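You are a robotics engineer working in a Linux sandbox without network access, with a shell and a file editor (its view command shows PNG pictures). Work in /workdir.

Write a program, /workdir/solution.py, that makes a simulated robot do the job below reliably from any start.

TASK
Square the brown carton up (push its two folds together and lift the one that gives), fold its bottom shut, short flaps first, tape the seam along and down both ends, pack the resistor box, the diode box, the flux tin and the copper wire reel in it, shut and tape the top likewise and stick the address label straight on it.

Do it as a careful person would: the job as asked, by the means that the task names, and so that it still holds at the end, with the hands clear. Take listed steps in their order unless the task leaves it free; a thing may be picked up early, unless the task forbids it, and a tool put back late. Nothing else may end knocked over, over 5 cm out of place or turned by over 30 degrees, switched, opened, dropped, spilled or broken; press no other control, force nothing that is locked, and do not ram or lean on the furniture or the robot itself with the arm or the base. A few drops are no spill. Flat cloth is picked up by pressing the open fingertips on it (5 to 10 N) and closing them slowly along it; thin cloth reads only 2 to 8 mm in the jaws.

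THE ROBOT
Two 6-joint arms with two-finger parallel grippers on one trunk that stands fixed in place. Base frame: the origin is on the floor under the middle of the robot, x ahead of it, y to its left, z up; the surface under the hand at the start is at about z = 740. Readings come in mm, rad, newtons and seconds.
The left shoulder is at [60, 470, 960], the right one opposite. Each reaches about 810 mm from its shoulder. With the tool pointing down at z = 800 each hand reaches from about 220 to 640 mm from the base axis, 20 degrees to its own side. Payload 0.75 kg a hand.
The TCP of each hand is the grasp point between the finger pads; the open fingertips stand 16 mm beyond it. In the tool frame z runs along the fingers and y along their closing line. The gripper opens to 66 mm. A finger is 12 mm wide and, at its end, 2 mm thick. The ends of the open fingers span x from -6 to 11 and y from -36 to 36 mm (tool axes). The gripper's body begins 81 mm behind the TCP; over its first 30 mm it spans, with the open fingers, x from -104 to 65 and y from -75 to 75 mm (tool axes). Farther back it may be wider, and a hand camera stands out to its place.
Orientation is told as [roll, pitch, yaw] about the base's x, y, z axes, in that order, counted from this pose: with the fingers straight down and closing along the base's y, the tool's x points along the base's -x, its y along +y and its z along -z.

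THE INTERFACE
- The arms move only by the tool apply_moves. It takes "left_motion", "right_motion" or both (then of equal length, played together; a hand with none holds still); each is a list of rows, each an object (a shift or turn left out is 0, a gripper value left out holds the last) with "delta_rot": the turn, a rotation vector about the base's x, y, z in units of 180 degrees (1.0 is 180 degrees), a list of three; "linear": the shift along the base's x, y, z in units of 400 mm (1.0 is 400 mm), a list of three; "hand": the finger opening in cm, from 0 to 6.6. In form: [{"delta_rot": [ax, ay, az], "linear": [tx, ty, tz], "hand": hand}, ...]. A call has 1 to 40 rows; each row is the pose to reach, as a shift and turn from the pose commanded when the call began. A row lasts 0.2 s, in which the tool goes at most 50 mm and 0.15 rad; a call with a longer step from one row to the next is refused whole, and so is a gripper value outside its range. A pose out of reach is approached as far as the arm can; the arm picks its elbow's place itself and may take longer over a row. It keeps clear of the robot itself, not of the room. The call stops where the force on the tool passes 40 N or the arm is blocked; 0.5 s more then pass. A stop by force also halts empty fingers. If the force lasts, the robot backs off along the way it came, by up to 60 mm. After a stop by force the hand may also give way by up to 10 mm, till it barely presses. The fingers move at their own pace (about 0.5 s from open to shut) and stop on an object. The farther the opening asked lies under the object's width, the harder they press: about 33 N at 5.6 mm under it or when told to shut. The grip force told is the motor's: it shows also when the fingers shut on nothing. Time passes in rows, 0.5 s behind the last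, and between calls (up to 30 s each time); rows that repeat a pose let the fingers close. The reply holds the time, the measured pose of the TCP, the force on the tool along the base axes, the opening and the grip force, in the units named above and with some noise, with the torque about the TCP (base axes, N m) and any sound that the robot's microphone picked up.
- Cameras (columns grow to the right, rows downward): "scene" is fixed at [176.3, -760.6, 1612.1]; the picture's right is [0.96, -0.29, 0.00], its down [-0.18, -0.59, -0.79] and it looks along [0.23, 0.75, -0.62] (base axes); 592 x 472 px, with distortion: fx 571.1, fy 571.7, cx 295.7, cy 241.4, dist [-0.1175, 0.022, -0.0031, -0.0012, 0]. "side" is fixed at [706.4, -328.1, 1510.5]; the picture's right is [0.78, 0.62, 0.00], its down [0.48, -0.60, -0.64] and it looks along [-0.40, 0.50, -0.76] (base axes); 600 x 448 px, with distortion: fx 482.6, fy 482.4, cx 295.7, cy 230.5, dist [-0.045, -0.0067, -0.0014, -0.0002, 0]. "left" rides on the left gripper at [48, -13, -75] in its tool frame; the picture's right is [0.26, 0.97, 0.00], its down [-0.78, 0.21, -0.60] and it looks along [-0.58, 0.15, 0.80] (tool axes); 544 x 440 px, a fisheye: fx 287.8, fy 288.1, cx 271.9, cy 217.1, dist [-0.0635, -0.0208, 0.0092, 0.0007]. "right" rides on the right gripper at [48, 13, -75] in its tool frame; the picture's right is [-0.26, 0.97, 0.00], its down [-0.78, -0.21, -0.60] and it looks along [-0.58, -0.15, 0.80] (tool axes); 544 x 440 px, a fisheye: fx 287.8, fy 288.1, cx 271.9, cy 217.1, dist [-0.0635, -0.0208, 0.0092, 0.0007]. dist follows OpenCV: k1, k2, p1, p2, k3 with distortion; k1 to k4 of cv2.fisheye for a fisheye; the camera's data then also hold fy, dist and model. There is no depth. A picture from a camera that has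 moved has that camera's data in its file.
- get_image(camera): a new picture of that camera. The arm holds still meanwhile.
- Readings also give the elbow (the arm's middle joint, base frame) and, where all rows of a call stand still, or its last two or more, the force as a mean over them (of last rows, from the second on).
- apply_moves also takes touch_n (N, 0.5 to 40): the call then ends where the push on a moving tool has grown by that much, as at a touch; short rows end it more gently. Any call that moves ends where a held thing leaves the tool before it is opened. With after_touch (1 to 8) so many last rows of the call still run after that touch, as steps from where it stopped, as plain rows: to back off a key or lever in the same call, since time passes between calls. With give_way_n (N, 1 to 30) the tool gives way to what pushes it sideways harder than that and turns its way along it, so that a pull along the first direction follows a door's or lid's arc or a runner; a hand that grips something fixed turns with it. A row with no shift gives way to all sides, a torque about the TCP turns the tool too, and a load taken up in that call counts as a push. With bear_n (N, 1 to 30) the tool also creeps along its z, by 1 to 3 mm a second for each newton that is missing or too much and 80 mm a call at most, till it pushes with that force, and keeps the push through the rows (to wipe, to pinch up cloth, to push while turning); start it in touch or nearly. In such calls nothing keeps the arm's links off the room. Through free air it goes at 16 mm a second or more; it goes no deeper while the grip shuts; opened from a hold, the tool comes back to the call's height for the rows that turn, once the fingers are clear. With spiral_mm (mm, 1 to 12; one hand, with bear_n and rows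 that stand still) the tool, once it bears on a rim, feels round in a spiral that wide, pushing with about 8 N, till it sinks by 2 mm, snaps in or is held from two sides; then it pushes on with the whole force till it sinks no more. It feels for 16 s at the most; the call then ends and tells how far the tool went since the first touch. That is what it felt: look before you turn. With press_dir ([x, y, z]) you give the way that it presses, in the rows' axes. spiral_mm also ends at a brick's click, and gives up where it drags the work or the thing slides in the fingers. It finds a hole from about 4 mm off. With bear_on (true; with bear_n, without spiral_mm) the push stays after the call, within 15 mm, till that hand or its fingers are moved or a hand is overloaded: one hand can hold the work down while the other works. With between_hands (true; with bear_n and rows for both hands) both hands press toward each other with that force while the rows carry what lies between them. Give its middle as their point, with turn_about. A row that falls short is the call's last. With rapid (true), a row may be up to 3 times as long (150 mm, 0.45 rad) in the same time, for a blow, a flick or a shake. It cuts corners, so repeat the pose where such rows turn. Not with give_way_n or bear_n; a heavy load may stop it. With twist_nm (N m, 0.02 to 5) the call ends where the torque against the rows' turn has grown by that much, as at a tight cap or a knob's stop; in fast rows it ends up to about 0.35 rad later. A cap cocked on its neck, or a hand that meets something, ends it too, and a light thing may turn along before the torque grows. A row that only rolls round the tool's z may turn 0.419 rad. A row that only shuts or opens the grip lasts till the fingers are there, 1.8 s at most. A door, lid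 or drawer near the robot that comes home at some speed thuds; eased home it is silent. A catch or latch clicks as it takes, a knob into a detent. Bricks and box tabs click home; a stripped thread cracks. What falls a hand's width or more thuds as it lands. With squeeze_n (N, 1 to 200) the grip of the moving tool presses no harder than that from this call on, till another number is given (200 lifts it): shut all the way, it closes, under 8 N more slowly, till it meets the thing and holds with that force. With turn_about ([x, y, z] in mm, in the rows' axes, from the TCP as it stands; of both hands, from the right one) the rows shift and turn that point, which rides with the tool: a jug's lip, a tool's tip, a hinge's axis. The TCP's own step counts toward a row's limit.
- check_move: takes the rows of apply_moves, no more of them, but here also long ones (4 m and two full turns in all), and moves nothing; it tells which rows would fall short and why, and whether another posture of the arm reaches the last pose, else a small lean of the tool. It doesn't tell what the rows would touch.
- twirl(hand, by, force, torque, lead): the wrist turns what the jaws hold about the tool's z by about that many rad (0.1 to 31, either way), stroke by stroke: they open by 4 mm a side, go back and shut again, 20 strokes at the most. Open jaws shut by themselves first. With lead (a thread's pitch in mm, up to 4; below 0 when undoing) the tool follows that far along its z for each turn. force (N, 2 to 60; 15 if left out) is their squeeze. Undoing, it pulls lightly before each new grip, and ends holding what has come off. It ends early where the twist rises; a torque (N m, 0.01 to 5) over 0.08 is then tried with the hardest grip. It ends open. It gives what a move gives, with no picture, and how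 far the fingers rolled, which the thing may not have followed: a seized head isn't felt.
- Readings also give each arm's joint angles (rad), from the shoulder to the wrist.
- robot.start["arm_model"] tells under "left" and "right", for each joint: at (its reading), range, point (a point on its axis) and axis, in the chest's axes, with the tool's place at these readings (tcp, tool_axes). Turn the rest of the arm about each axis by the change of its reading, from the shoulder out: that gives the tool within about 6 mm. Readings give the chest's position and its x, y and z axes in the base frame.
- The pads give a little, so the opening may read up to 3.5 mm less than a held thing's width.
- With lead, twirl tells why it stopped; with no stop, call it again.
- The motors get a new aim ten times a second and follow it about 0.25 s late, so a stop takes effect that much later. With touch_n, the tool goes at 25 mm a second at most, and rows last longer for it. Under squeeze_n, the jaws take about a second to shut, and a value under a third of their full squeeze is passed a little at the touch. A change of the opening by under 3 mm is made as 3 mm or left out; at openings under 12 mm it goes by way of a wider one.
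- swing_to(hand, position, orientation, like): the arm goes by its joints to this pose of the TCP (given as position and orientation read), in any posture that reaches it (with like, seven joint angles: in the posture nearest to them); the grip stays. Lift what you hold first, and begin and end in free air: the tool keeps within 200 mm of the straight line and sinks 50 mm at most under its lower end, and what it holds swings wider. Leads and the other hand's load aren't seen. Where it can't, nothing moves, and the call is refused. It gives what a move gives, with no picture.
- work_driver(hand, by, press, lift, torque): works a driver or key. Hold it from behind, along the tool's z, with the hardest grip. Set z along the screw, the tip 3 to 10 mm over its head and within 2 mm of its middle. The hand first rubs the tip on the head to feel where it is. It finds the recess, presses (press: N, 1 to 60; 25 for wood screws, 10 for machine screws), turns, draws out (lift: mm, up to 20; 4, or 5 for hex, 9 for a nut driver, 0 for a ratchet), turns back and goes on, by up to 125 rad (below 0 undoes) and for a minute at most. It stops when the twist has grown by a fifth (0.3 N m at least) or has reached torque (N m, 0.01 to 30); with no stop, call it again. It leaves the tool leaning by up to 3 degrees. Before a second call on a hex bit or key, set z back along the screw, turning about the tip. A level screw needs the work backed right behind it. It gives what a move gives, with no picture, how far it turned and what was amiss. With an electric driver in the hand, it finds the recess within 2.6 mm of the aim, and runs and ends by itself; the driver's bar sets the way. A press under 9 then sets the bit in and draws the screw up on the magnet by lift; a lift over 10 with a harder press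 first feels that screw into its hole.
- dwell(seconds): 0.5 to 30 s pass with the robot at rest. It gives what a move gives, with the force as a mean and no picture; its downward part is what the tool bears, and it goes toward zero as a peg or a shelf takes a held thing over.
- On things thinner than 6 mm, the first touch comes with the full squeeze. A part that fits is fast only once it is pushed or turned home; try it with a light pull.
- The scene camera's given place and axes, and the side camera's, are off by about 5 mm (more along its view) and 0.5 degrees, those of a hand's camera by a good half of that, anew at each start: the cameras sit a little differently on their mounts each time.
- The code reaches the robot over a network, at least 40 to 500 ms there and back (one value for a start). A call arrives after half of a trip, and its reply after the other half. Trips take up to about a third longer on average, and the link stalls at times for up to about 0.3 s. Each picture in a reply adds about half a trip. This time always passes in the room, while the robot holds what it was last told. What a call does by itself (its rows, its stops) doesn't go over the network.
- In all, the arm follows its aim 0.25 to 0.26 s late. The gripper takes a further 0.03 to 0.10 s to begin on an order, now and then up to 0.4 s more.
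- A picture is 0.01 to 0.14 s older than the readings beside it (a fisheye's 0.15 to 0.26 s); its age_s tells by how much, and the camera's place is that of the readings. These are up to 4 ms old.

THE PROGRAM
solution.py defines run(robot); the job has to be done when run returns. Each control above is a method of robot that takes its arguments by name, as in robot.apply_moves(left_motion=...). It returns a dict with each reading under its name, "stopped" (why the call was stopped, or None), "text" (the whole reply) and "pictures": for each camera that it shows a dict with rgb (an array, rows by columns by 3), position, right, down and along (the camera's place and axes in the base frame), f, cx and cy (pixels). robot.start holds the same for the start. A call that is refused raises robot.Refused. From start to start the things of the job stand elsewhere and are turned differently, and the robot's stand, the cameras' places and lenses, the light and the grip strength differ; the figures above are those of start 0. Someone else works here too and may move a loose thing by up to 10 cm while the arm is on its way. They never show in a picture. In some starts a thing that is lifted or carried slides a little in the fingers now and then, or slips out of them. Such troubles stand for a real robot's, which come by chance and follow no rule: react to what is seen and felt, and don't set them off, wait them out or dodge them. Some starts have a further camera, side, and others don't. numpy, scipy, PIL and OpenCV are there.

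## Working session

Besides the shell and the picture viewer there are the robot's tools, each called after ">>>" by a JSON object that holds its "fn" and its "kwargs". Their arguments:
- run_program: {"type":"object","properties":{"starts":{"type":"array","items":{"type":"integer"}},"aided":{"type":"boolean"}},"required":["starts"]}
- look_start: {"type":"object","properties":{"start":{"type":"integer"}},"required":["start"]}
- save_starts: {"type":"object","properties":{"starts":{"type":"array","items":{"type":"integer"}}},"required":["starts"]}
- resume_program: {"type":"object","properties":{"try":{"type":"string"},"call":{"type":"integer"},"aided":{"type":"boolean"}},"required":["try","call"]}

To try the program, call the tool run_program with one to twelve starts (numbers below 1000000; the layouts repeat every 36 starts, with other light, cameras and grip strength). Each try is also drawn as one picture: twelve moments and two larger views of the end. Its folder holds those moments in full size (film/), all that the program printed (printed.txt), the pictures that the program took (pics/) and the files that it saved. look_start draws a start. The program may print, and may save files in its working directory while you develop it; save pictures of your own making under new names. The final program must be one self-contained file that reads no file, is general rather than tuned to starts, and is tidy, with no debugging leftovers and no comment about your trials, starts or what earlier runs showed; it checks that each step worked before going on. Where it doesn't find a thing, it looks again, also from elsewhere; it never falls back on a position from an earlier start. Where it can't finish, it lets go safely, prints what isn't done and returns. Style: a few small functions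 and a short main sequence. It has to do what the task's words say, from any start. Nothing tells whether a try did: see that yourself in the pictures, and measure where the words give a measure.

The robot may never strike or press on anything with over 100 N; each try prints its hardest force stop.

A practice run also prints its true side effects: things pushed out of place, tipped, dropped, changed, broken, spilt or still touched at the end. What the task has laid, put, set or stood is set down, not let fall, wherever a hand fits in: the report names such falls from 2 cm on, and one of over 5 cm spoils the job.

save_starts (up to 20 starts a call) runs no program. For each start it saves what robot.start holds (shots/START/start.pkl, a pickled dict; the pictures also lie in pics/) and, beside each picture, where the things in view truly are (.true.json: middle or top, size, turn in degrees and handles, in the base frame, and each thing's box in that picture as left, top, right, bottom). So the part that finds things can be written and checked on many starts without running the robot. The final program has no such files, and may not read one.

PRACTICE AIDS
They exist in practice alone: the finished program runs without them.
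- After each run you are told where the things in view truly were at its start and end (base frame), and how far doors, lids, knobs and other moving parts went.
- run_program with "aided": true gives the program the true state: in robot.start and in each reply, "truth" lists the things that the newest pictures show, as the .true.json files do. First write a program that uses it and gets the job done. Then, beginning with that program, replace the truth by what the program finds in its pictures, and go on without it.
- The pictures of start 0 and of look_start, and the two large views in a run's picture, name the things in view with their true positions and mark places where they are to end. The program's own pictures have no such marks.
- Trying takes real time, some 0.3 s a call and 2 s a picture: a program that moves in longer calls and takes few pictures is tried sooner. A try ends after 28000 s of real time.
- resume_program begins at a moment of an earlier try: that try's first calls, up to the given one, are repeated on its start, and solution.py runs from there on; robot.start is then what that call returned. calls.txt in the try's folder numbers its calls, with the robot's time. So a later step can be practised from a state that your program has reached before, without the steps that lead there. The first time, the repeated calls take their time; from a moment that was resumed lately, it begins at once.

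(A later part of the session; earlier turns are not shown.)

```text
truly, parts that move: brown carton left bottom flap turns from 90 (shut) to 0 (open) degrees: 0 at the start, 0 to 164.7 on the way, 89.7 at the end; brown carton front bottom flap turns from 90 (shut) to 0 (open) degrees: 0 at the start, -1.5 to 90.5 on the way, 90 at the end; brown carton left wall turns from 90 (shut) to 0 (open) degrees: 2 at the start, 2 to 135 on the way, 87.4 at the end; brown carton left top flap turns from 90 (shut) to 0 (open) degrees: 0 at the start, -5.2 to 165.2 on the way, 97 at the end; brown carton front top flap turns from 90 (shut) to 0 (open) degrees: 0 at the start, -92 to 90.5 on the way, 90.5 at the end; brown carton back bottom flap turns from 90 (shut) to 0 (open) degrees: 0 at the start, -6.8 to 90.5 on the way, 90 at the end; brown carton back wall turns from 90 (shut) to 0 (open) degrees: 178 at the start, 45 to 178 on the way, 92.6 at the end; brown carton right bottom flap turns from 90 (shut) to 0 (open) degrees: -0 at the start, -0 to 163.5 on the way, 89.7 at the end

start 1014: the program ran to its end; ended at 1623 s after 800 calls; force stops 0; side effects: none; picture: runs/109_start1014/film.png
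truly, at the start (base frame, mm): brown carton middle [516.0, 325.0, 742.0], turned -119.0 degrees; resistor box middle [318.0, 26.0, 755.0], turned 92.0 degrees; brown carton inside top [477.0, 347.0, 818.0], turned -119.0 degrees; diode box middle [444.0, 30.0, 754.0], turned -112.0 degrees; flux tin middle [475.0, -75.0, 753.0], turned 89.0 degrees; copper wire reel middle [330.0, -96.0, 756.0], turned -98.0 degrees; address label middle [556.0, 4.0, 815.0], turned -93.0 degrees; blue banana plug middle [391.0, -189.0, 746.0], turned 90.0 degrees; black banana plug middle [329.0, -192.0, 746.0], turned 90.0 degrees; brown carton back bottom flap middle [366.0, 237.0, 751.0], turned to 0.0 degrees (shut 90.0, open 0.0); brown carton right bottom flap middle [352.0, 205.0, 744.0], turned to -0.0 degrees (shut 90.0, open 0.0); red banana plug middle [360.0, -227.0, 746.0], turned 90.0 degrees; green banana plug middle [298.0, -225.0, 746.0], turned 90.0 degrees; yellow banana plug middle [422.0, -223.0, 746.0], turned 90.0 degrees; brown carton back wall middle [444.0, 194.0, 751.0], turned to 178.0 degrees (shut 90.0, open 0.0); brown carton front bottom flap middle [439.0, 368.0, 742.0], turned to 0.0 degrees (shut 90.0, open 0.0)
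truly, at the end (base frame, mm): brown carton middle [431.0, 126.0, 792.0], turned -145.0 degrees; resistor box middle [378.0, 144.0, 761.0], turned 126.0 degrees; brown carton inside top [387.0, 189.0, 748.0], turned -145.0 degrees; diode box middle [429.0, 169.0, 760.0], turned -55.0 degrees; flux tin middle [335.0, 198.0, 760.0], turned -119.0 degrees; copper wire reel middle [373.0, 235.0, 762.0], turned 60.0 degrees; address label middle [403.0, 165.0, 845.0], turned -55.0 degrees; green banana plug middle [298.0, -225.0, 746.0], turned 90.0 degrees; red banana plug middle [360.0, -227.0, 746.0], turned 90.0 degrees; black banana plug middle [329.0, -192.0, 746.0], turned 90.0 degrees; blue banana plug middle [391.0, -189.0, 746.0], turned 90.0 degrees; yellow banana plug middle [422.0, -223.0, 746.0], turned 90.0 degrees; brown carton back top flap middle [360.0, 217.0, 843.0], turned to 90.1 degrees (shut 90.0, open 0.0); brown carton left top flap middle [446.0, 228.0, 836.0], turned to 94.1 degrees (shut 90.0, open 0.0); brown carton back wall middle [338.0, 248.0, 792.0], turned to 92.6 degrees (shut 90.0, open 0.0); red tape gun middle [428.0, 544.0, 769.0], turned 5.0 degrees
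truly, parts that move: brown carton back bottom flap turns from 90 (shut) to 0 (open) degrees: 0 at the start, -6.4 to 90.5 on the way, 90 at the end; brown carton right bottom flap turns from 90 (shut) to 0 (open) degrees: -0 at the start, -0 to 168.1 on the way, 89.7 at the end; brown carton back wall turns from 90 (shut) to 0 (open) degrees: 178 at the start, 45 to 178 on the way, 92.6 at the end; brown carton front bottom flap turns from 90 (shut) to 0 (open) degrees: 0 at the start, -1.5 to 90.5 on the way, 90 at the end; brown carton right wall turns from 90 (shut) to 0 (open) degrees: 2 at the start, 2 to 135 on the way, 87.4 at the end; brown carton left bottom flap turns from 90 (shut) to 0 (open) degrees: 0 at the start, 0 to 161.9 on the way, 89.7 at the end; brown carton back top flap turns from 90 (shut) to 0 (open) degrees: 0 at the start, -92.9 to 90.5 on the way, 90.1 at the end; brown carton right top flap turns from 90 (shut) to 0 (open) degrees: -0 at the start, -0.4 to 162.3 on the way, 96.9 at the end

start 1015: the program ran to its end; ended at 1750 s after 790 calls; force stops 0; side effects: none; picture: runs/109_start1015/film.png
truly, at the start (base frame, mm): resistor box middle [333.0, 11.0, 755.0], turned -110.0 degrees; brown carton inside top [374.0, 343.0, 818.0], turned -98.0 degrees; diode box middle [483.0, -2.0, 754.0], turned -117.0 degrees; flux tin middle [413.0, -103.0, 753.0], turned -171.0 degrees; copper wire reel middle [315.0, -110.0, 756.0], turned 60.0 degrees; address label middle [585.0, -26.0, 815.0], turned -112.0 degrees; brown carton front bottom flap middle [330.0, 349.0, 742.0], turned to 0.0 degrees (shut 90.0, open 0.0); brown carton left bottom flap middle [338.0, 384.0, 748.0], turned to 0.0 degrees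 (shut 90.0, open 0.0); brown carton back bottom flap middle [310.0, 201.0, 751.0], turned to 0.0 degrees (shut 90.0, open 0.0); brown carton left wall middle [423.0, 372.0, 748.0], turned to 2.0 degrees (shut 90.0, open 0.0); brown carton back wall middle [398.0, 189.0, 751.0], turned to 178.0 degrees (shut 90.0, open 0.0); brown carton right bottom flap middle [309.0, 165.0, 744.0], turned to -0.0 degrees (shut 90.0, open 0.0); brown carton right wall middle [394.0, 154.0, 744.0], turned to 2.0 degrees (shut 90.0, open 0.0); brown carton left top flap middle [507.0, 361.0, 748.0], turned to 0.0 degrees (shut 90.0, open 0.0); brown carton front top flap middle [506.0, 326.0, 742.0], turned to 0.0 degrees (shut 90.0, open 0.0); brown carton back top flap middle [486.0, 177.0, 751.0], turned to 0.0 degrees (shut 90.0, open 0.0)
truly, at the end (base frame, mm): brown carton middle [423.0, 124.0, 792.0], turned -146.0 degrees; resistor box middle [369.0, 143.0, 762.0], turned -53.0 degrees; brown carton inside top [380.0, 187.0, 748.0], turned -146.0 degrees; diode box middle [424.0, 171.0, 760.0], turned -54.0 degrees; flux tin middle [328.0, 199.0, 760.0], turned 13.0 degrees; copper wire reel middle [371.0, 231.0, 762.0], turned -87.0 degrees; address label middle [398.0, 158.0, 845.0], turned -56.0 degrees; green banana plug middle [298.0, -225.0, 746.0], turned 90.0 degrees; red banana plug middle [360.0, -227.0, 746.0], turned 90.0 degrees; black banana plug middle [329.0, -192.0, 746.0], turned 90.0 degrees; brown carton back top flap middle [353.0, 216.0, 843.0], turned to 90.2 degrees (shut 90.0, open 0.0); blue banana plug middle [391.0, -189.0, 746.0], turned 90.0 degrees; yellow banana plug middle [422.0, -223.0, 746.0], turned 90.0 degrees; brown carton left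 top flap middle [440.0, 226.0, 834.0], turned to 98.2 degrees (shut 90.0, open 0.0); brown carton back wall middle [332.0, 248.0, 792.0], turned to 92.5 degrees (shut 90.0, open 0.0); red tape gun middle [432.0, 537.0, 769.0], turned -2.0 degrees
truly, parts that move: brown carton front bottom flap turns from 90 (shut) to 0 (open) degrees: 0 at the start, -1.5 to 90.5 on the way, 90 at the end; brown carton left bottom flap turns from 90 (shut) to 0 (open) degrees: 0 at the start, 0 to 164.1 on the way, 89.7 at the end; brown carton back bottom flap turns from 90 (shut) to 0 (open) degrees: 0 at the start, -7.1 to 90.6 on the way, 90 at the end; brown carton left wall turns from 90 (shut) to 0 (open) degrees: 2 at the start, 2 to 135 on the way, 87.5 at the end; brown carton back wall turns from 90 (shut) to 0 (open) degrees: 178 at the start, 45 to 178 on the way, 92.5 at the end; brown carton right bottom flap turns from 90 (shut) to 0 (open) degrees: -0 at the start, -0 to 166.4 on the way, 89.7 at the end; brown carton right wall turns from 90 (shut) to 0 (open) degrees: 2 at the start, 2 to 135 on the way, 87.5 at the end; brown carton left top flap turns from 90 (shut) to 0 (open) degrees: 0 at the start, -9 to 163.8 on the way, 98.2 at the end

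start 1017: the program ran to its end; ended at 1681 s after 813 calls; force stops 0; side effects: none; picture: runs/109_start1017/film.png
truly, at the start (base frame, mm): resistor box middle [339.0, 12.0, 755.0], turned -132.0 degrees; brown carton inside top [381.0, 337.0, 818.0], turned -78.0 degrees; diode box middle [473.0, 32.0, 754.0], turned 82.0 degrees; flux tin middle [453.0, -99.0, 753.0], turned 80.0 degrees; copper wire reel middle [326.0, -86.0, 756.0], turned -91.0 degrees; address label middle [573.0, -23.0, 815.0], turned -107.0 degrees; brown carton right bottom flap middle [380.0, 148.0, 744.0], turned to -0.0 degrees (shut 90.0, open 0.0); brown carton left wall middle [417.0, 381.0, 748.0], turned to 2.0 degrees (shut 90.0, open 0.0); brown carton back bottom flap middle [369.0, 181.0, 751.0], turned to 0.0 degrees (shut 90.0, open 0.0); brown carton left bottom flap middle [334.0, 363.0, 748.0], turned to 0.0 degrees (shut 90.0, open 0.0); brown carton left top flap middle [500.0, 399.0, 748.0], turned to 0.0 degrees (shut 90.0, open 0.0); brown carton front bottom flap middle [338.0, 328.0, 742.0], turned to 0.0 degrees (shut 90.0, open 0.0); brown carton front top flap middle [511.0, 365.0, 742.0], turned to 0.0 degrees (shut 90.0, open 0.0); black banana plug middle [329.0, -191.0, 746.0], turned 90.0 degrees; brown carton back wall middle [456.0, 200.0, 751.0], turned to 178.0 degrees (shut 90.0, open 0.0); blue banana plug middle [391.0, -188.0, 746.0], turned 90.0 degrees
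truly, at the end (base frame, mm): brown carton middle [418.0, 115.0, 792.0], turned -148.0 degrees; resistor box middle [369.0, 137.0, 761.0], turned -56.0 degrees; diode box middle [419.0, 161.0, 760.0], turned 124.0 degrees; flux tin middle [318.0, 193.0, 760.0], turned -128.0 degrees; copper wire reel middle [367.0, 225.0, 762.0], turned 51.0 degrees; address label middle [390.0, 146.0, 845.0], turned -57.0 degrees; green banana plug middle [298.0, -224.0, 746.0], turned 90.0 degrees; red banana plug middle [360.0, -226.0, 746.0], turned 90.0 degrees; black banana plug middle [329.0, -191.0, 746.0], turned 90.0 degrees; brown carton back top flap middle [350.0, 209.0, 843.0], turned to 90.2 degrees (shut 90.0, open 0.0); blue banana plug middle [391.0, -188.0, 746.0], turned 90.0 degrees; yellow banana plug middle [422.0, -222.0, 746.0], turned 90.0 degrees; brown carton left top flap middle [437.0, 217.0, 833.0], turned to 99.4 degrees (shut 90.0, open 0.0); brown carton back wall middle [330.0, 242.0, 792.0], turned to 92.5 degrees (shut 90.0, open 0.0); red tape gun middle [426.0, 548.0, 769.0], turned -2.0 degrees; brown carton left wall middle [468.0, 238.0, 792.0], turned to 87.5 degrees (shut 90.0, open 0.0)
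truly, parts that move: brown carton right bottom flap turns from 90 (shut) to 0 (open) degrees: -0 at the start, -0 to 161.8 on the way, 89.7 at the end; brown carton left wall turns from 90 (shut) to 0 (open) degrees: 2 at the start, 2 to 135 on the way, 87.5 at the end; brown carton back bottom flap turns from 90 (shut) to 0 (open) degrees: 0 at the start, -6.1 to 90.5 on the way, 90 at the end; brown carton left bottom flap turns from 90 (shut) to 0 (open) degrees: 0 at the start, 0 to 163.1 on the way, 89.7 at the end; brown carton left top flap turns from 90 (shut) to 0 (open) degrees: 0 at the start, -5.7 to 164.9 on the way, 99.4 at the end; brown carton front bottom flap turns from 90 (shut) to 0 (open) degrees: 0 at the start, -1.5 to 90.4 on the way, 90 at the end; brown carton front top flap turns from 90 (shut) to 0 (open) degrees: 0 at the start, -87.8 to 90.6 on the way, 90.6 at the end; brown carton back wall turns from 90 (shut) to 0 (open) degrees: 178 at the start, 45 to 178 on the way, 92.5 at the end
pack the goods: stopped in row 5 (left hand): the held thing left the tool; the commanded pose is now the measured one

start 1018: the program ran to its end; ended at 1599 s after 751 calls; force stops 0; side effects: none; picture: runs/109_start1018/film.png
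truly, at the start (base frame, mm): resistor box middle [327.0, 11.0, 755.0], turned -165.0 degrees; brown carton inside top [353.0, 342.0, 818.0], turned -92.0 degrees; diode box middle [430.0, -3.0, 754.0], turned -24.0 degrees; flux tin middle [439.0, -119.0, 753.0], turned -100.0 degrees; copper wire reel middle [298.0, -91.0, 756.0], turned 58.0 degrees; address label middle [556.0, -50.0, 815.0], turned -118.0 degrees; brown carton left wall middle [399.0, 376.0, 748.0], turned to 2.0 degrees (shut 90.0, open 0.0); brown carton left bottom flap middle [314.0, 379.0, 748.0], turned to 0.0 degrees (shut 90.0, open 0.0); brown carton front bottom flap middle [309.0, 344.0, 742.0], turned to 0.0 degrees (shut 90.0, open 0.0); brown carton left top flap middle [484.0, 372.0, 748.0], turned to 0.0 degrees (shut 90.0, open 0.0); brown carton front top flap middle [487.0, 337.0, 742.0], turned to 0.0 degrees (shut 90.0, open 0.0); red tape gun middle [429.0, 537.0, 769.0], turned 0.0 degrees; brown carton back wall middle [392.0, 191.0, 751.0], turned to 178.0 degrees (shut 90.0, open 0.0); brown carton back bottom flap middle [303.0, 194.0, 751.0], turned to 0.0 degrees (shut 90.0, open 0.0); brown carton back top flap middle [481.0, 187.0, 751.0], turned to 0.0 degrees (shut 90.0, open 0.0); brown carton right wall middle [391.0, 155.0, 744.0], turned to 2.0 degrees (shut 90.0, open 0.0)
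truly, at the end (base frame, mm): brown carton middle [419.0, 119.0, 792.0], turned -147.0 degrees; resistor box middle [368.0, 138.0, 761.0], turned 124.0 degrees; brown carton inside top [377.0, 183.0, 748.0], turned -147.0 degrees; diode box middle [422.0, 164.0, 760.0], turned -54.0 degrees; flux tin middle [311.0, 192.0, 760.0], turned 56.0 degrees; copper wire reel middle [365.0, 225.0, 762.0], turned 166.0 degrees; address label middle [394.0, 149.0, 845.0], turned -57.0 degrees; green banana plug middle [298.0, -225.0, 746.0], turned 90.0 degrees; red banana plug middle [360.0, -227.0, 746.0], turned 90.0 degrees; black banana plug middle [329.0, -192.0, 746.0], turned 90.0 degrees; brown carton back top flap middle [350.0, 212.0, 843.0], turned to 90.1 degrees (shut 90.0, open 0.0); blue banana plug middle [391.0, -189.0, 746.0], turned 90.0 degrees; yellow banana plug middle [422.0, -223.0, 746.0], turned 90.0 degrees; brown carton left top flap middle [437.0, 220.0, 833.0], turned to 99.9 degrees (shut 90.0, open 0.0); brown carton back wall middle [330.0, 244.0, 792.0], turned to 92.6 degrees (shut 90.0, open 0.0); red tape gun middle [431.0, 535.0, 769.0], turned -1.0 degrees
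truly, parts that move: brown carton left wall turns from 90 (shut) to 0 (open) degrees: 2 at the start, 2 to 135 on the way, 87.4 at the end; brown carton left bottom flap turns from 90 (shut) to 0 (open) degrees: 0 at the start, 0 to 163.5 on the way, 89.7 at the end; brown carton front bottom flap turns from 90 (shut) to 0 (open) degrees: 0 at the start, -1.5 to 90.5 on the way, 90 at the end; brown carton left top flap turns from 90 (shut) to 0 (open) degrees: 0 at the start, -8.5 to 166 on the way, 99.9 at the end; brown carton front top flap turns from 90 (shut) to 0 (open) degrees: 0 at the start, -99.3 to 90.6 on the way, 90.6 at the end; brown carton back wall turns from 90 (shut) to 0 (open) degrees: 178 at the start, 45 to 178 on the way, 92.6 at the end; brown carton back bottom flap turns from 90 (shut) to 0 (open) degrees: 0 at the start, -8.1 to 90.6 on the way, 90 at the end; brown carton back top flap turns from 90 (shut) to 0 (open) degrees: 0 at the start, -97.5 to 90.5 on the way, 90.1 at the end

start 1026: the program ran to its end; ended at 1814 s after 758 calls; force stops 0; side effects: none; picture: runs/109_start1026/film.png
truly, at the start (base frame, mm): resistor box middle [325.0, 7.0, 755.0], turned -105.0 degrees; brown carton inside top [364.0, 343.0, 818.0], turned -98.0 degrees; diode box middle [444.0, 5.0, 754.0], turned 0.0 degrees; flux tin middle [417.0, -90.0, 753.0], turned -132.0 degrees; copper wire reel middle [336.0, -118.0, 756.0], turned -172.0 degrees; address label middle [542.0, -64.0, 815.0], turned -73.0 degrees; brown carton right bottom flap middle [298.0, 165.0, 744.0], turned to -0.0 degrees (shut 90.0, open 0.0); brown carton right wall middle [382.0, 153.0, 744.0], turned to 2.0 degrees (shut 90.0,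 open 0.0); brown carton left wall middle [413.0, 372.0, 748.0], turned to 2.0 degrees (shut 90.0, open 0.0); brown carton back bottom flap middle [299.0, 201.0, 751.0], turned to 0.0 degrees (shut 90.0, open 0.0); brown carton left top flap middle [497.0, 360.0, 748.0], turned to 0.0 degrees (shut 90.0, open 0.0); brown carton back wall middle [387.0, 188.0, 751.0], turned to 178.0 degrees (shut 90.0, open 0.0); brown carton left bottom flap middle [329.0, 383.0, 748.0], turned to 0.0 degrees (shut 90.0, open 0.0); brown carton front top flap middle [496.0, 324.0, 742.0], turned to 0.0 degrees (shut 90.0, open 0.0); black banana plug middle [329.0, -192.0, 746.0], turned 90.0 degrees; brown carton front bottom flap middle [320.0, 349.0, 742.0], turned to 0.0 degrees (shut 90.0, open 0.0)
truly, at the end (base frame, mm): brown carton middle [417.0, 120.0, 792.0], turned -146.0 degrees; resistor box middle [368.0, 142.0, 761.0], turned -53.0 degrees; brown carton inside top [374.0, 184.0, 748.0], turned -146.0 degrees; diode box middle [419.0, 169.0, 760.0], turned -54.0 degrees; flux tin middle [315.0, 193.0, 760.0], turned 29.0 degrees; copper wire reel middle [362.0, 231.0, 762.0], turned 17.0 degrees; address label middle [391.0, 156.0, 845.0], turned -55.0 degrees; green banana plug middle [298.0, -225.0, 746.0], turned 90.0 degrees; red banana plug middle [360.0, -227.0, 746.0], turned 90.0 degrees; black banana plug middle [329.0, -192.0, 746.0], turned 90.0 degrees; brown carton back top flap middle [347.0, 212.0, 843.0], turned to 90.2 degrees (shut 90.0, open 0.0); blue banana plug middle [391.0, -189.0, 746.0], turned 90.0 degrees; yellow banana plug middle [422.0, -223.0, 746.0], turned 90.0 degrees; brown carton left top flap middle [434.0, 222.0, 835.0],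 turned to 97.0 degrees (shut 90.0, open 0.0); brown carton back wall middle [326.0, 244.0, 792.0], turned to 92.5 degrees (shut 90.0, open 0.0); brown carton left wall middle [464.0, 244.0, 792.0], turned to 87.5 degrees (shut 90.0, open 0.0)
truly, parts that move: brown carton right bottom flap turns from 90 (shut) to 0 (open) degrees: -0 at the start, -0 to 163.1 on the way, 89.7 at the end; brown carton right wall turns from 90 (shut) to 0 (open) degrees: 2 at the start, 2 to 135 on the way, 87.5 at the end; brown carton left wall turns from 90 (shut) to 0 (open) degrees: 2 at the start, 2 to 135 on the way, 87.5 at the end; brown carton back bottom flap turns from 90 (shut) to 0 (open) degrees: 0 at the start, -7.6 to 90.5 on the way, 90 at the end; brown carton left top flap turns from 90 (shut) to 0 (open) degrees: 0 at the start, -4.5 to 162.9 on the way, 97 at the end; brown carton back wall turns from 90 (shut) to 0 (open) degrees: 178 at the start, 45 to 178 on the way, 92.5 at the end; brown carton left bottom flap turns from 90 (shut) to 0 (open) degrees: 0 at the start, 0 to 163.7 on the way, 89.7 at the end; brown carton front top flap turns from 90 (shut) to 0 (open) degrees: 0 at the start, -98 to 90.5 on the way, 90.5 at the end

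start 1027: the program ran to its end; ended at 1903 s after 849 calls; force stops 0; side effects: none; picture: runs/109_start1027/film.png
truly, at the start (base frame, mm): resistor box middle [322.0, 27.0, 755.0], turned -10.0 degrees; brown carton inside top [393.0, 340.0, 818.0], turned -87.0 degrees; diode box middle [448.0, 18.0, 754.0], turned -138.0 degrees; flux tin middle [478.0, -74.0, 753.0], turned -55.0 degrees; copper wire reel middle [348.0, -57.0, 756.0], turned 129.0 degrees; address label middle [589.0, -52.0, 815.0], turned -71.0 degrees; brown carton left bottom flap middle [351.0, 374.0, 748.0], turned to 0.0 degrees (shut 90.0, open 0.0); brown carton left wall middle [436.0, 377.0, 748.0], turned to 2.0 degrees (shut 90.0, open 0.0); brown carton front bottom flap middle [349.0, 338.0, 742.0], turned to 0.0 degrees (shut 90.0, open 0.0); red tape gun middle [428.0, 538.0, 769.0], turned -1.0 degrees; brown carton left top flap middle [521.0, 381.0, 748.0], turned to 0.0 degrees (shut 90.0, open 0.0); brown carton front top flap middle [527.0, 346.0, 742.0], turned to 0.0 degrees (shut 90.0, open 0.0); brown carton back bottom flap middle [356.0, 189.0, 751.0], turned to 0.0 degrees (shut 90.0, open 0.0); brown carton back wall middle [445.0, 193.0, 751.0], turned to 178.0 degrees (shut 90.0, open 0.0); brown carton right wall middle [446.0, 157.0, 744.0], turned to 2.0 degrees (shut 90.0, open 0.0); brown carton back top flap middle [533.0, 197.0, 751.0], turned to 0.0 degrees (shut 90.0, open 0.0)
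truly, at the end (base frame, mm): brown carton middle [425.0, 120.0, 792.0], turned -147.0 degrees; resistor box middle [376.0, 141.0, 761.0], turned -55.0 degrees; brown carton inside top [383.0, 184.0, 748.0], turned -147.0 degrees; diode box middle [425.0, 166.0, 760.0], turned -55.0 degrees; flux tin middle [318.0, 194.0, 760.0], turned 87.0 degrees; copper wire reel middle [370.0, 227.0, 762.0], turned -119.0 degrees; address label middle [394.0, 155.0, 845.0], turned -54.0 degrees; green banana plug middle [298.0, -225.0, 746.0], turned 90.0 degrees; red banana plug middle [360.0, -227.0, 746.0], turned 90.0 degrees; black banana plug middle [329.0, -192.0, 746.0], turned 90.0 degrees; blue banana plug middle [391.0, -189.0, 746.0], turned 90.0 degrees; brown carton back top flap middle [356.0, 213.0, 843.0], turned to 90.1 degrees (shut 90.0, open 0.0); yellow banana plug middle [422.0, -223.0, 746.0], turned 90.0 degrees; brown carton left top flap middle [443.0, 222.0, 832.0], turned to 100.2 degrees (shut 90.0, open 0.0); brown carton back wall middle [336.0, 245.0, 792.0], turned to 92.5 degrees (shut 90.0, open 0.0); red tape gun middle [432.0, 537.0, 769.0], turned -2.0 degrees
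truly, parts that move: brown carton left bottom flap turns from 90 (shut) to 0 (open) degrees: 0 at the start, 0 to 164.9 on the way, 89.7 at the end; brown carton left wall turns from 90 (shut) to 0 (open) degrees: 2 at the start, 2 to 135 on the way, 87.5 at the end; brown carton front bottom flap turns from 90 (shut) to 0 (open) degrees: 0 at the start, -1.5 to 90.5 on the way, 90 at the end; brown carton left top flap turns from 90 (shut) to 0 (open) degrees: 0 at the start, -5.9 to 166.8 on the way, 100.2 at the end; brown carton front top flap turns from 90 (shut) to 0 (open) degrees: 0 at the start, -96.2 to 90.6 on the way, 90.6 at the end; brown carton back bottom flap turns from 90 (shut) to 0 (open) degrees: 0 at the start, -7.6 to 90.6 on the way, 90 at the end; brown carton back wall turns from 90 (shut) to 0 (open) degrees: 178 at the start, 45 to 178 on the way, 92.5 at the end; brown carton right wall turns from 90 (shut) to 0 (open) degrees: 2 at the start, 2 to 135 on the way, 87.5 at the end
```

View /workdir/runs/109_start1011/film.png

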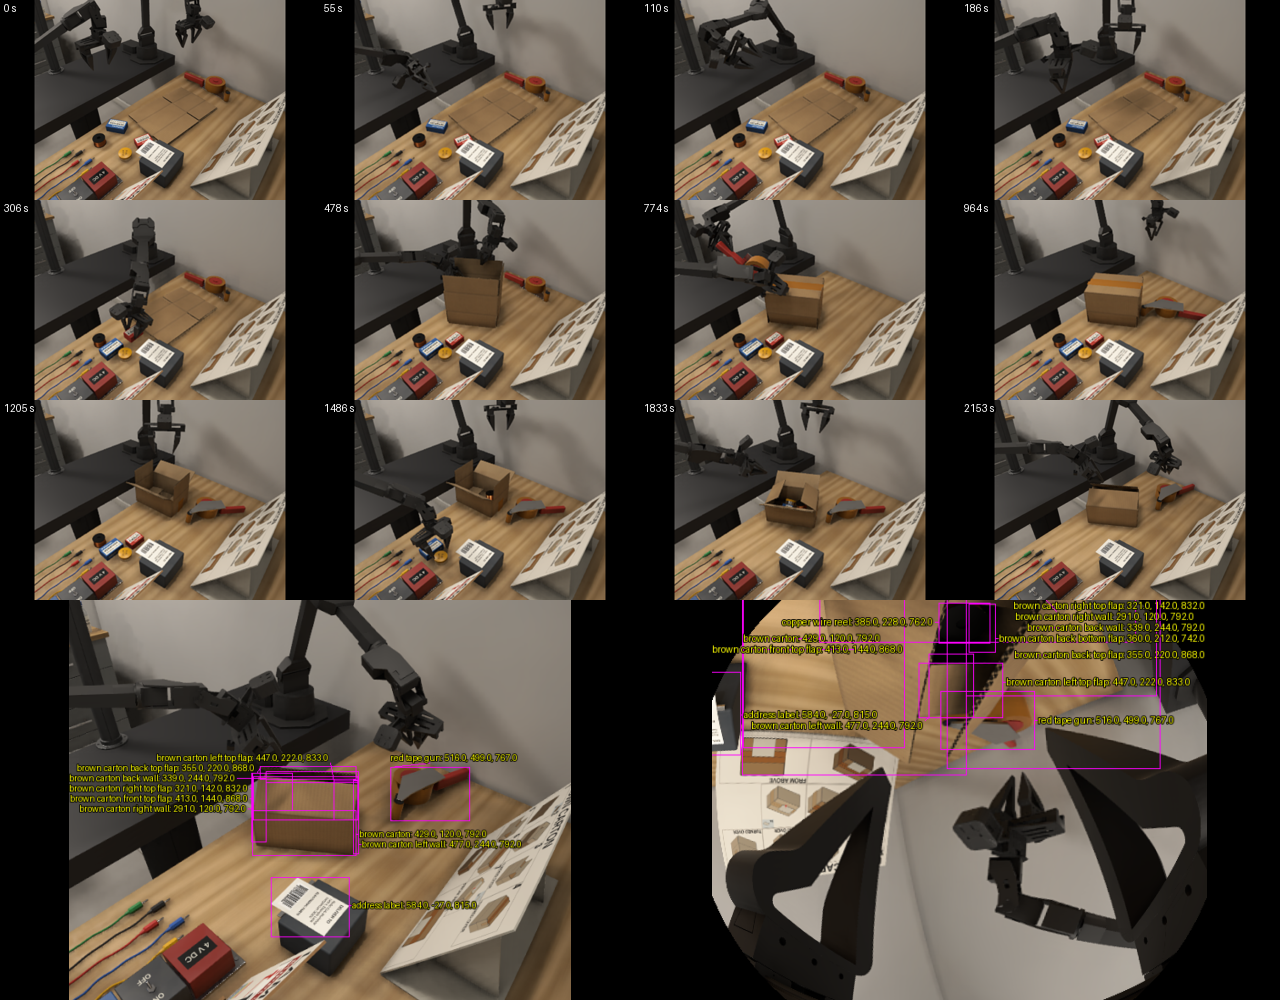

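```bash
cd /workdir && ls runs/109_start1011; head -3 runs/109_start1011/calls.txt | cut -c1-300; grep -n -i "stopped\|heard.*thud" runs/109_start1011/calls.txt | cut -c1-220 | head -20; cat off.py
```

```text
calls.txt
film
film.png
pics
printed.txt
solution.py
1 0.9 s swing_to
2 1.9 s swing_to
3 4.2 s apply_moves
# offline helpers: from off import *
import sys,pickle,glob,time,numpy as np
np.set_printoptions(precision=1,suppress=True,linewidth=170)
for f in ('p1_core','p2_camera','p3_find','p3b_fit'): exec(compile(open(f'/workdir/src/{f}.py').read(),f,'exec'))
def log(run): return pickle.load(open(glob.glob(f'/workdir/runs/{run}/log.pkl')[0],'rb'))
def view(r):
    v=View(r['hand'],r['q'],r['picture']).correct(r['offsets'],r['mount']); v.rec=r; return v
def rich(x):
    if isinstance(x,tuple) and len(x)==4 and isinstance(x[0],str): return Place(x[1],x[2],**x[3])
    if isinstance(x,dict): return {k:rich(v) for k,v in x.items()}
    return x
def mont(ims,cols,name='a',scale=1):
    ims=[cv2.resize(np.ascontiguousarray(i),None,fx=scale,fy=scale,interpolation=cv2.INTER_AREA if scale<1 else cv2.INTER_CUBIC) if scale!=1 else i for i in ims]
    while len(ims)%cols: ims.append(0*ims[0])
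    cv2.imwrite(f'/workdir/v/{name}.png',np.vstack([np.hstack(ims[i:i+cols]) for i in range(0,len(ims),cols)])[...,::-1])
def line(im,v,a,b,col=(0,255,0),s=1):
    P=v.pixels(np.linspace(a,b,12)); cv2.polylines(im,[np.int32(((P+.5)*s-.5)*16)],False,col,1,cv2.LINE_AA,4)
def ortho(v,G,z,hx,hy,s=1):
    u,w=np.meshgrid(np.arange(-hx,hx,1/s)+.5/s,np.arange(hy,-hy,-1/s)-.5/s)
    return sample(v.rgb,v.pixels(G.p+np.stack([u,w,0*u+z],-1)@G.R.T)).copy()
import types,os
RUNS=[d.split('/')[-1] for d in sorted(glob.glob('/workdir/runs/0[89]*')+glob.glob('/workdir/runs/1*')) if os.path.exists(d+'/log.pkl') and open(d+'/dev.txt').read(400).count('STAGE 0') and d.split('/')[-1]>='085']
def blinds(L):
    B={}
    for h in HANDS:
        vs=[view(e['views'][0]) for e in L[:20] if e['views'][0]['hand']==h]; b=blind_spots(vs)
        B[h]=b,table_colour(vs,b)
    return B
def prep(e,B):
    vs=[view(r) for r in e['views']]
    for v in vs: prepare(v,*B[v.hand])
    g=types.SimpleNamespace(**rich(e.get('prior',{}))); return g,vs
def sh(x):
    if x is None: return 'None'
    if isinstance(x,tuple): return 'a%.0f %s'%(x[0],x[1])
    return '%s y%.0f '%(x.p.round().astype(int),x.yaw)+' '.join(k[0]+(v[:2] if isinstance(v,str) else '%d'%v) for k,v in x.shape.items() if k not in('size','closed','tilt'))
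def draw(im,v,pieces,col,s=1):
    for P in v.pixels(pieces): cv2.polylines(im,[np.int32(((P+.5)*s-.5)*16)],False,col,1,cv2.LINE_AA,4)
def drawbox(im,v,box,col,s=1):
    pl=carton_plates(box.shape); pc=in_sight(box.local(v.p),strokes(edges_of(pl)),pl); draw(im,v,box.p+pc@box.R.T,col,s)
def big(v,s): return cv2.resize(v.rgb,None,fx=s,fy=s,interpolation=cv2.INTER_CUBIC)
```

```bash
cd /workdir && python3 mk.py quit=9
```

```text
(no output)
```

>>> {"fn": "run_program", "kwargs": {"starts": [1008,1009,1010,1011], "aided": true}}

```text
start 1008: the program ran to its end; ended at 2202 s after 1016 calls; force stops 1, the hardest at 40 N; side effects: none; picture: runs/110_start1008/film.png
truly, at the start (base frame, mm): resistor box middle [322.0, 143.0, 755.0], turned 92.0 degrees; brown carton inside top [443.0, 332.0, 818.0], turned -81.0 degrees; diode box middle [362.0, 37.0, 754.0], turned -105.0 degrees; flux tin middle [406.0, -71.0, 753.0], turned -173.0 degrees; copper wire reel middle [324.0, -79.0, 756.0], turned 95.0 degrees; address label middle [490.0, -16.0, 815.0], turned -94.0 degrees; brown carton left bottom flap middle [398.0, 360.0, 748.0], turned to 0.0 degrees (shut 90.0, open 0.0); red tape gun middle [452.0, 548.0, 769.0], turned 3.0 degrees; brown carton left wall middle [482.0, 373.0, 748.0], turned to 2.0 degrees (shut 90.0, open 0.0); brown carton front bottom flap middle [400.0, 325.0, 742.0], turned to 0.0 degrees (shut 90.0, open 0.0); brown carton right bottom flap middle [432.0, 143.0, 744.0], turned to -0.0 degrees (shut 90.0, open 0.0); brown carton back bottom flap middle [422.0, 177.0, 751.0], turned to 0.0 degrees (shut 90.0, open 0.0); label feeder middle [516.0, -18.0, 777.0], turned -94.0 degrees; black banana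 plug middle [329.0, -192.0, 746.0], turned 90.0 degrees; brown carton left top flap middle [566.0, 386.0, 748.0], turned to 0.0 degrees (shut 90.0, open 0.0); blue banana plug middle [391.0, -189.0, 746.0], turned 90.0 degrees
truly, at the end (base frame, mm): brown carton middle [429.0, 124.0, 792.0], turned -146.0 degrees; address label middle [398.0, 158.0, 845.0], turned -56.0 degrees; green banana plug middle [298.0, -225.0, 746.0], turned 90.0 degrees; red banana plug middle [360.0, -227.0, 746.0], turned 90.0 degrees; black banana plug middle [329.0, -192.0, 746.0], turned 90.0 degrees; brown carton back top flap middle [359.0, 216.0, 843.0], turned to 90.1 degrees (shut 90.0, open 0.0); blue banana plug middle [391.0, -189.0, 746.0], turned 90.0 degrees; yellow banana plug middle [422.0, -223.0, 746.0], turned 90.0 degrees; brown carton left top flap middle [445.0, 226.0, 834.0], turned to 97.7 degrees (shut 90.0, open 0.0); brown carton back wall middle [338.0, 248.0, 792.0], turned to 92.6 degrees (shut 90.0, open 0.0); red tape gun middle [445.0, 542.0, 769.0], turned 2.0 degrees; brown carton front top flap middle [407.0, 155.0, 843.0], turned to 90.6 degrees (shut 90.0, open 0.0); brown carton left wall middle [476.0, 248.0, 792.0], turned to 87.4 degrees (shut 90.0, open 0.0); brown carton right top flap middle [321.0, 146.0, 835.0], turned to 96.2 degrees (shut 90.0, open 0.0); brown carton right wall middle [290.0, 123.0, 792.0], turned to 87.4 degrees (shut 90.0, open 0.0); wiring chart middle [687.0, -390.0, 894.0], turned -90.0 degrees
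truly, parts that move: brown carton left bottom flap turns from 90 (shut) to 0 (open) degrees: 0 at the start, 0 to 163.4 on the way, 89.7 at the end; brown carton left wall turns from 90 (shut) to 0 (open) degrees: 2 at the start, 2 to 135 on the way, 87.4 at the end; brown carton front bottom flap turns from 90 (shut) to 0 (open) degrees: 0 at the start, -2.9 to 90.5 on the way, 90 at the end; brown carton right bottom flap turns from 90 (shut) to 0 (open) degrees: -0 at the start, -0 to 166.6 on the way, 89.7 at the end; brown carton back bottom flap turns from 90 (shut) to 0 (open) degrees: 0 at the start, -7.6 to 90.6 on the way, 90 at the end; brown carton left top flap turns from 90 (shut) to 0 (open) degrees: 0 at the start, -7.4 to 163.5 on the way, 97.7 at the end; brown carton right wall turns from 90 (shut) to 0 (open) degrees: 2 at the start, 2 to 135 on the way, 87.4 at the end; brown carton back wall turns from 90 (shut) to 0 (open) degrees: 178 at the start, 45 to 178 on the way, 92.6 at the end
274 square the carton up: stopped in row 4 (left hand): the force on the tool passed its limit at 40 N (the readings are from after the stop); the commanded pose is now the measured one
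515 rips [4, 1, 2, 5, 1, 3]
545 bare []
955 rips [4, 1, 1, 5, 2, 3]
984 bare []
1016 DONE t2201

start 1009: the program ran to its end; ended at 1621 s after 751 calls; force stops 0; side effects: none; picture: runs/110_start1009/film.png
truly, at the start (base frame, mm): resistor box middle [595.0, 183.0, 755.0], turned -86.0 degrees; brown carton inside top [376.0, 333.0, 818.0], turned -88.0 degrees; diode box middle [393.0, -93.0, 754.0], turned -174.0 degrees; flux tin middle [307.0, 24.0, 753.0], turned -7.0 degrees; copper wire reel middle [471.0, 22.0, 756.0], turned -63.0 degrees; address label middle [575.0, -29.0, 815.0], turned -92.0 degrees; brown carton left bottom flap middle [335.0, 367.0, 748.0], turned to 0.0 degrees (shut 90.0, open 0.0); brown carton left wall middle [420.0, 370.0, 748.0], turned to 2.0 degrees (shut 90.0, open 0.0); brown carton front bottom flap middle [332.0, 332.0, 742.0], turned to 0.0 degrees (shut 90.0, open 0.0); brown carton left top flap middle [505.0, 372.0, 748.0], turned to 0.0 degrees (shut 90.0, open 0.0); brown carton front top flap middle [510.0, 337.0, 742.0], turned to 0.0 degrees (shut 90.0, open 0.0); red tape gun middle [498.0, 543.0, 769.0], turned -2.0 degrees; brown carton back wall middle [425.0, 185.0, 751.0], turned to 178.0 degrees (shut 90.0, open 0.0); brown carton back bottom flap middle [336.0, 182.0, 751.0], turned to 0.0 degrees (shut 90.0, open 0.0); wiring chart middle [688.0, -390.0, 894.0], turned -90.0 degrees; brown carton back top flap middle [514.0, 187.0, 751.0], turned to 0.0 degrees (shut 90.0, open 0.0)
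truly, at the end (base frame, mm): brown carton middle [422.0, 122.0, 792.0], turned -146.0 degrees; address label middle [395.0, 155.0, 845.0], turned -56.0 degrees; green banana plug middle [298.0, -224.0, 746.0], turned 90.0 degrees; red banana plug middle [360.0, -226.0, 746.0], turned 90.0 degrees; black banana plug middle [329.0, -191.0, 746.0], turned 90.0 degrees; brown carton back top flap middle [352.0, 214.0, 843.0], turned to 90.2 degrees (shut 90.0, open 0.0); blue banana plug middle [391.0, -188.0, 746.0], turned 90.0 degrees; yellow banana plug middle [422.0, -222.0, 746.0], turned 90.0 degrees; brown carton left top flap middle [438.0, 224.0, 835.0], turned to 95.7 degrees (shut 90.0, open 0.0); brown carton back wall middle [330.0, 246.0, 792.0], turned to 92.5 degrees (shut 90.0, open 0.0); brown carton front top flap middle [400.0, 154.0, 843.0], turned to 90.5 degrees (shut 90.0, open 0.0); brown carton left wall middle [469.0, 247.0, 792.0], turned to 87.5 degrees (shut 90.0, open 0.0); brown carton right top flap middle [314.0, 144.0, 835.0], turned to 96.0 degrees (shut 90.0, open 0.0); red tape gun middle [496.0, 539.0, 769.0], turned -1.0 degrees; brown carton right wall middle [283.0, 122.0, 792.0], turned to 87.5 degrees (shut 90.0, open 0.0); wiring chart middle [688.0, -390.0, 894.0], turned -90.0 degrees
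truly, parts that move: brown carton left bottom flap turns from 90 (shut) to 0 (open) degrees: 0 at the start, 0 to 163.8 on the way, 89.7 at the end; brown carton left wall turns from 90 (shut) to 0 (open) degrees: 2 at the start, 2 to 135 on the way, 87.5 at the end; brown carton front bottom flap turns from 90 (shut) to 0 (open) degrees: 0 at the start, -1.5 to 90.5 on the way, 90 at the end; brown carton left top flap turns from 90 (shut) to 0 (open) degrees: 0 at the start, -5.3 to 164 on the way, 95.7 at the end; brown carton front top flap turns from 90 (shut) to 0 (open) degrees: 0 at the start, -95.1 to 90.5 on the way, 90.5 at the end; brown carton back wall turns from 90 (shut) to 0 (open) degrees: 178 at the start, 45 to 178 on the way, 92.5 at the end; brown carton back bottom flap turns from 90 (shut) to 0 (open) degrees: 0 at the start, -6.8 to 90.5 on the way, 90 at the end; brown carton back top flap turns from 90 (shut) to 0 (open) degrees: 0 at the start, -96.6 to 90.5 on the way, 90.2 at the end
318 rips [4, 1, 2, 5, 2, 2]
346 bare []
693 rips [5, 1, 2, 5, 2, 3, 1]
721 bare []
751 DONE t1620

start 1010: the program ran to its end; ended at 1769 s after 879 calls; force stops 0; side effects: none; picture: runs/110_start1010/film.png
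truly, at the start (base frame, mm): resistor box middle [321.0, 31.0, 755.0], turned 27.0 degrees; brown carton inside top [404.0, 357.0, 818.0], turned -88.0 degrees; diode box middle [442.0, 46.0, 754.0], turned -68.0 degrees; flux tin middle [444.0, -86.0, 753.0], turned -33.0 degrees; copper wire reel middle [354.0, -105.0, 756.0], turned 40.0 degrees; address label middle [545.0, -37.0, 815.0], turned -79.0 degrees; brown carton left bottom flap middle [363.0, 391.0, 748.0], turned to 0.0 degrees (shut 90.0, open 0.0); brown carton left wall middle [448.0, 393.0, 748.0], turned to 2.0 degrees (shut 90.0, open 0.0); brown carton front bottom flap middle [360.0, 356.0, 742.0], turned to 0.0 degrees (shut 90.0, open 0.0); red tape gun middle [456.0, 549.0, 769.0], turned -1.0 degrees; brown carton left top flap middle [533.0, 395.0, 748.0], turned to 0.0 degrees (shut 90.0, open 0.0); brown carton front top flap middle [538.0, 360.0, 742.0], turned to 0.0 degrees (shut 90.0, open 0.0); blue banana plug middle [391.0, -188.0, 746.0], turned 90.0 degrees; black banana plug middle [329.0, -191.0, 746.0], turned 90.0 degrees; label feeder middle [570.0, -32.0, 777.0], turned -79.0 degrees; brown carton right bottom flap middle [369.0, 171.0, 744.0], turned to -0.0 degrees (shut 90.0, open 0.0)
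truly, at the end (base frame, mm): brown carton middle [417.0, 127.0, 792.0], turned -145.0 degrees; address label middle [391.0, 159.0, 845.0], turned -56.0 degrees; green banana plug middle [298.0, -224.0, 746.0], turned 90.0 degrees; red banana plug middle [360.0, -226.0, 746.0], turned 90.0 degrees; black banana plug middle [329.0, -191.0, 746.0], turned 90.0 degrees; blue banana plug middle [391.0, -188.0, 746.0], turned 90.0 degrees; brown carton back top flap middle [347.0, 218.0, 843.0], turned to 90.2 degrees (shut 90.0, open 0.0); yellow banana plug middle [422.0, -222.0, 746.0], turned 90.0 degrees; brown carton left top flap middle [433.0, 229.0, 834.0], turned to 98.2 degrees (shut 90.0, open 0.0); brown carton back wall middle [325.0, 249.0, 792.0], turned to 92.5 degrees (shut 90.0, open 0.0); red tape gun middle [506.0, 485.0, 767.0], turned -98.0 degrees; brown carton left wall middle [463.0, 252.0, 792.0], turned to 87.5 degrees (shut 90.0, open 0.0); brown carton front top flap middle [396.0, 158.0, 843.0], turned to 90.5 degrees (shut 90.0, open 0.0); brown carton right top flap middle [310.0, 147.0, 835.0], turned to 95.7 degrees (shut 90.0, open 0.0); brown carton right wall middle [279.0, 125.0, 792.0], turned to 87.5 degrees (shut 90.0, open 0.0); wiring chart middle [688.0, -390.0, 894.0], turned -90.0 degrees
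truly, parts that move: brown carton left bottom flap turns from 90 (shut) to 0 (open) degrees: 0 at the start, 0 to 168.4 on the way, 89.7 at the end; brown carton left wall turns from 90 (shut) to 0 (open) degrees: 2 at the start, 2 to 135 on the way, 87.5 at the end; brown carton front bottom flap turns from 90 (shut) to 0 (open) degrees: 0 at the start, -1.5 to 90.5 on the way, 90 at the end; brown carton left top flap turns from 90 (shut) to 0 (open) degrees: 0 at the start, -9.4 to 164.1 on the way, 98.2 at the end; brown carton front top flap turns from 90 (shut) to 0 (open) degrees: 0 at the start, -95.1 to 90.5 on the way, 90.5 at the end; brown carton right bottom flap turns from 90 (shut) to 0 (open) degrees: -0 at the start, -0 to 163.4 on the way, 89.7 at the end; brown carton right wall turns from 90 (shut) to 0 (open) degrees: 2 at the start, 2 to 135 on the way, 87.5 at the end; brown carton back bottom flap turns from 90 (shut) to 0 (open) degrees: 0 at the start, -7.5 to 90.6 on the way, 90 at the end
359 rips [2, 4, 1, 1, 2, 5, 1, 1, 3]
387 bare []
756 rips [4, 1, 2, 5, 2, 3]
765 put the tape gun back: stopped in row 5 (left hand): the held thing left the tool; the commanded pose is now the measured one
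834 Not done: pick the fallen tape gun up.
846 bare []
879 DONE t1769

start 1011: the program ran to its end; ended at 2120 s after 1054 calls; force stops 0; side effects: blue test plug a was pushed out of place; picture: runs/110_start1011/film.png
truly, at the start (base frame, mm): resistor box middle [330.0, 0.0, 755.0], turned -151.0 degrees; brown carton inside top [414.0, 334.0, 818.0], turned -96.0 degrees; diode box middle [479.0, 16.0, 754.0], turned -110.0 degrees; flux tin middle [473.0, -76.0, 753.0], turned 138.0 degrees; copper wire reel middle [341.0, -102.0, 756.0], turned 139.0 degrees; address label middle [584.0, -27.0, 815.0], turned -84.0 degrees; brown carton left bottom flap middle [377.0, 373.0, 748.0], turned to 0.0 degrees (shut 90.0, open 0.0); brown carton left wall middle [462.0, 364.0, 748.0], turned to 2.0 degrees (shut 90.0, open 0.0); brown carton front bottom flap middle [370.0, 339.0, 742.0], turned to 0.0 degrees (shut 90.0, open 0.0); red tape gun middle [457.0, 560.0, 769.0], turned 0.0 degrees; brown carton left top flap middle [546.0, 355.0, 748.0], turned to 0.0 degrees (shut 90.0, open 0.0); brown carton front top flap middle [546.0, 320.0, 742.0], turned to 0.0 degrees (shut 90.0, open 0.0); brown carton right bottom flap middle [354.0, 154.0, 744.0], turned to -0.0 degrees (shut 90.0, open 0.0); brown carton back bottom flap middle [354.0, 190.0, 751.0], turned to 0.0 degrees (shut 90.0, open 0.0); black banana plug middle [329.0, -192.0, 746.0], turned 90.0 degrees; brown carton back wall middle [442.0, 180.0, 751.0], turned to 178.0 degrees (shut 90.0, open 0.0)
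truly, at the end (base frame, mm): brown carton middle [436.0, 117.0, 792.0], turned -146.0 degrees; address label middle [411.0, 148.0, 845.0], turned -57.0 degrees; green banana plug middle [298.0, -225.0, 746.0], turned 90.0 degrees; red banana plug middle [360.0, -227.0, 746.0], turned 90.0 degrees; black banana plug middle [329.0, -192.0, 746.0], turned 90.0 degrees; blue banana plug middle [391.0, -249.0, 746.0], turned -103.0 degrees; yellow banana plug middle [422.0, -223.0, 746.0], turned 90.0 degrees; brown carton back top flap middle [366.0, 210.0, 843.0], turned to 90.2 degrees (shut 90.0, open 0.0); brown carton left top flap middle [453.0, 219.0, 834.0], turned to 97.0 degrees (shut 90.0, open 0.0); brown carton back wall middle [345.0, 241.0, 792.0], turned to 92.5 degrees (shut 90.0, open 0.0); red tape gun middle [464.0, 558.0, 769.0], turned 0.0 degrees; brown carton left wall middle [483.0, 241.0, 792.0], turned to 87.5 degrees (shut 90.0, open 0.0); brown carton front top flap middle [415.0, 149.0, 843.0], turned to 90.5 degrees (shut 90.0, open 0.0); brown carton right top flap middle [328.0, 139.0, 832.0], turned to 100.1 degrees (shut 90.0, open 0.0); brown carton right wall middle [297.0, 117.0, 792.0], turned to 87.5 degrees (shut 90.0, open 0.0); wiring chart middle [687.0, -390.0, 894.0], turned -90.0 degrees
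truly, parts that move: brown carton left bottom flap turns from 90 (shut) to 0 (open) degrees: 0 at the start, 0 to 167.2 on the way, 89.7 at the end; brown carton left wall turns from 90 (shut) to 0 (open) degrees: 2 at the start, 2 to 135 on the way, 87.5 at the end; brown carton front bottom flap turns from 90 (shut) to 0 (open) degrees: 0 at the start, -1.5 to 90.6 on the way, 90 at the end; brown carton left top flap turns from 90 (shut) to 0 (open) degrees: 0 at the start, -9 to 165.4 on the way, 97 at the end; brown carton front top flap turns from 90 (shut) to 0 (open) degrees: 0 at the start, -99.5 to 90.5 on the way, 90.5 at the end; brown carton right bottom flap turns from 90 (shut) to 0 (open) degrees: -0 at the start, -0 to 167.1 on the way, 89.7 at the end; brown carton back bottom flap turns from 90 (shut) to 0 (open) degrees: 0 at the start, -8.3 to 90.6 on the way, 90 at the end; brown carton back wall turns from 90 (shut) to 0 (open) degrees: 178 at the start, 45 to 178 on the way, 92.5 at the end
371 rips [2, 4, 1, 1, 2, 5, 1, 2]
399 bare []
531 pack the goods: stopped in row 5 (left hand): the held thing left the tool; the commanded pose is now the measured one
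568 pack the goods: stopped in row 5 (left hand): the arm was blocked; the commanded pose is now the measured one
644 move the flux tin out of the way: stopped in row 5 (right hand): the held thing left the tool; the commanded pose is now the measured one
698 pack the goods: a finger comes down on it
773 pack the goods: stopped in row 4 (left hand): the held thing left the tool; the commanded pose is now the measured one
995 rips [3, 1, 2, 4, 2, 3, 1]
1023 bare []
1054 DONE t2119
```

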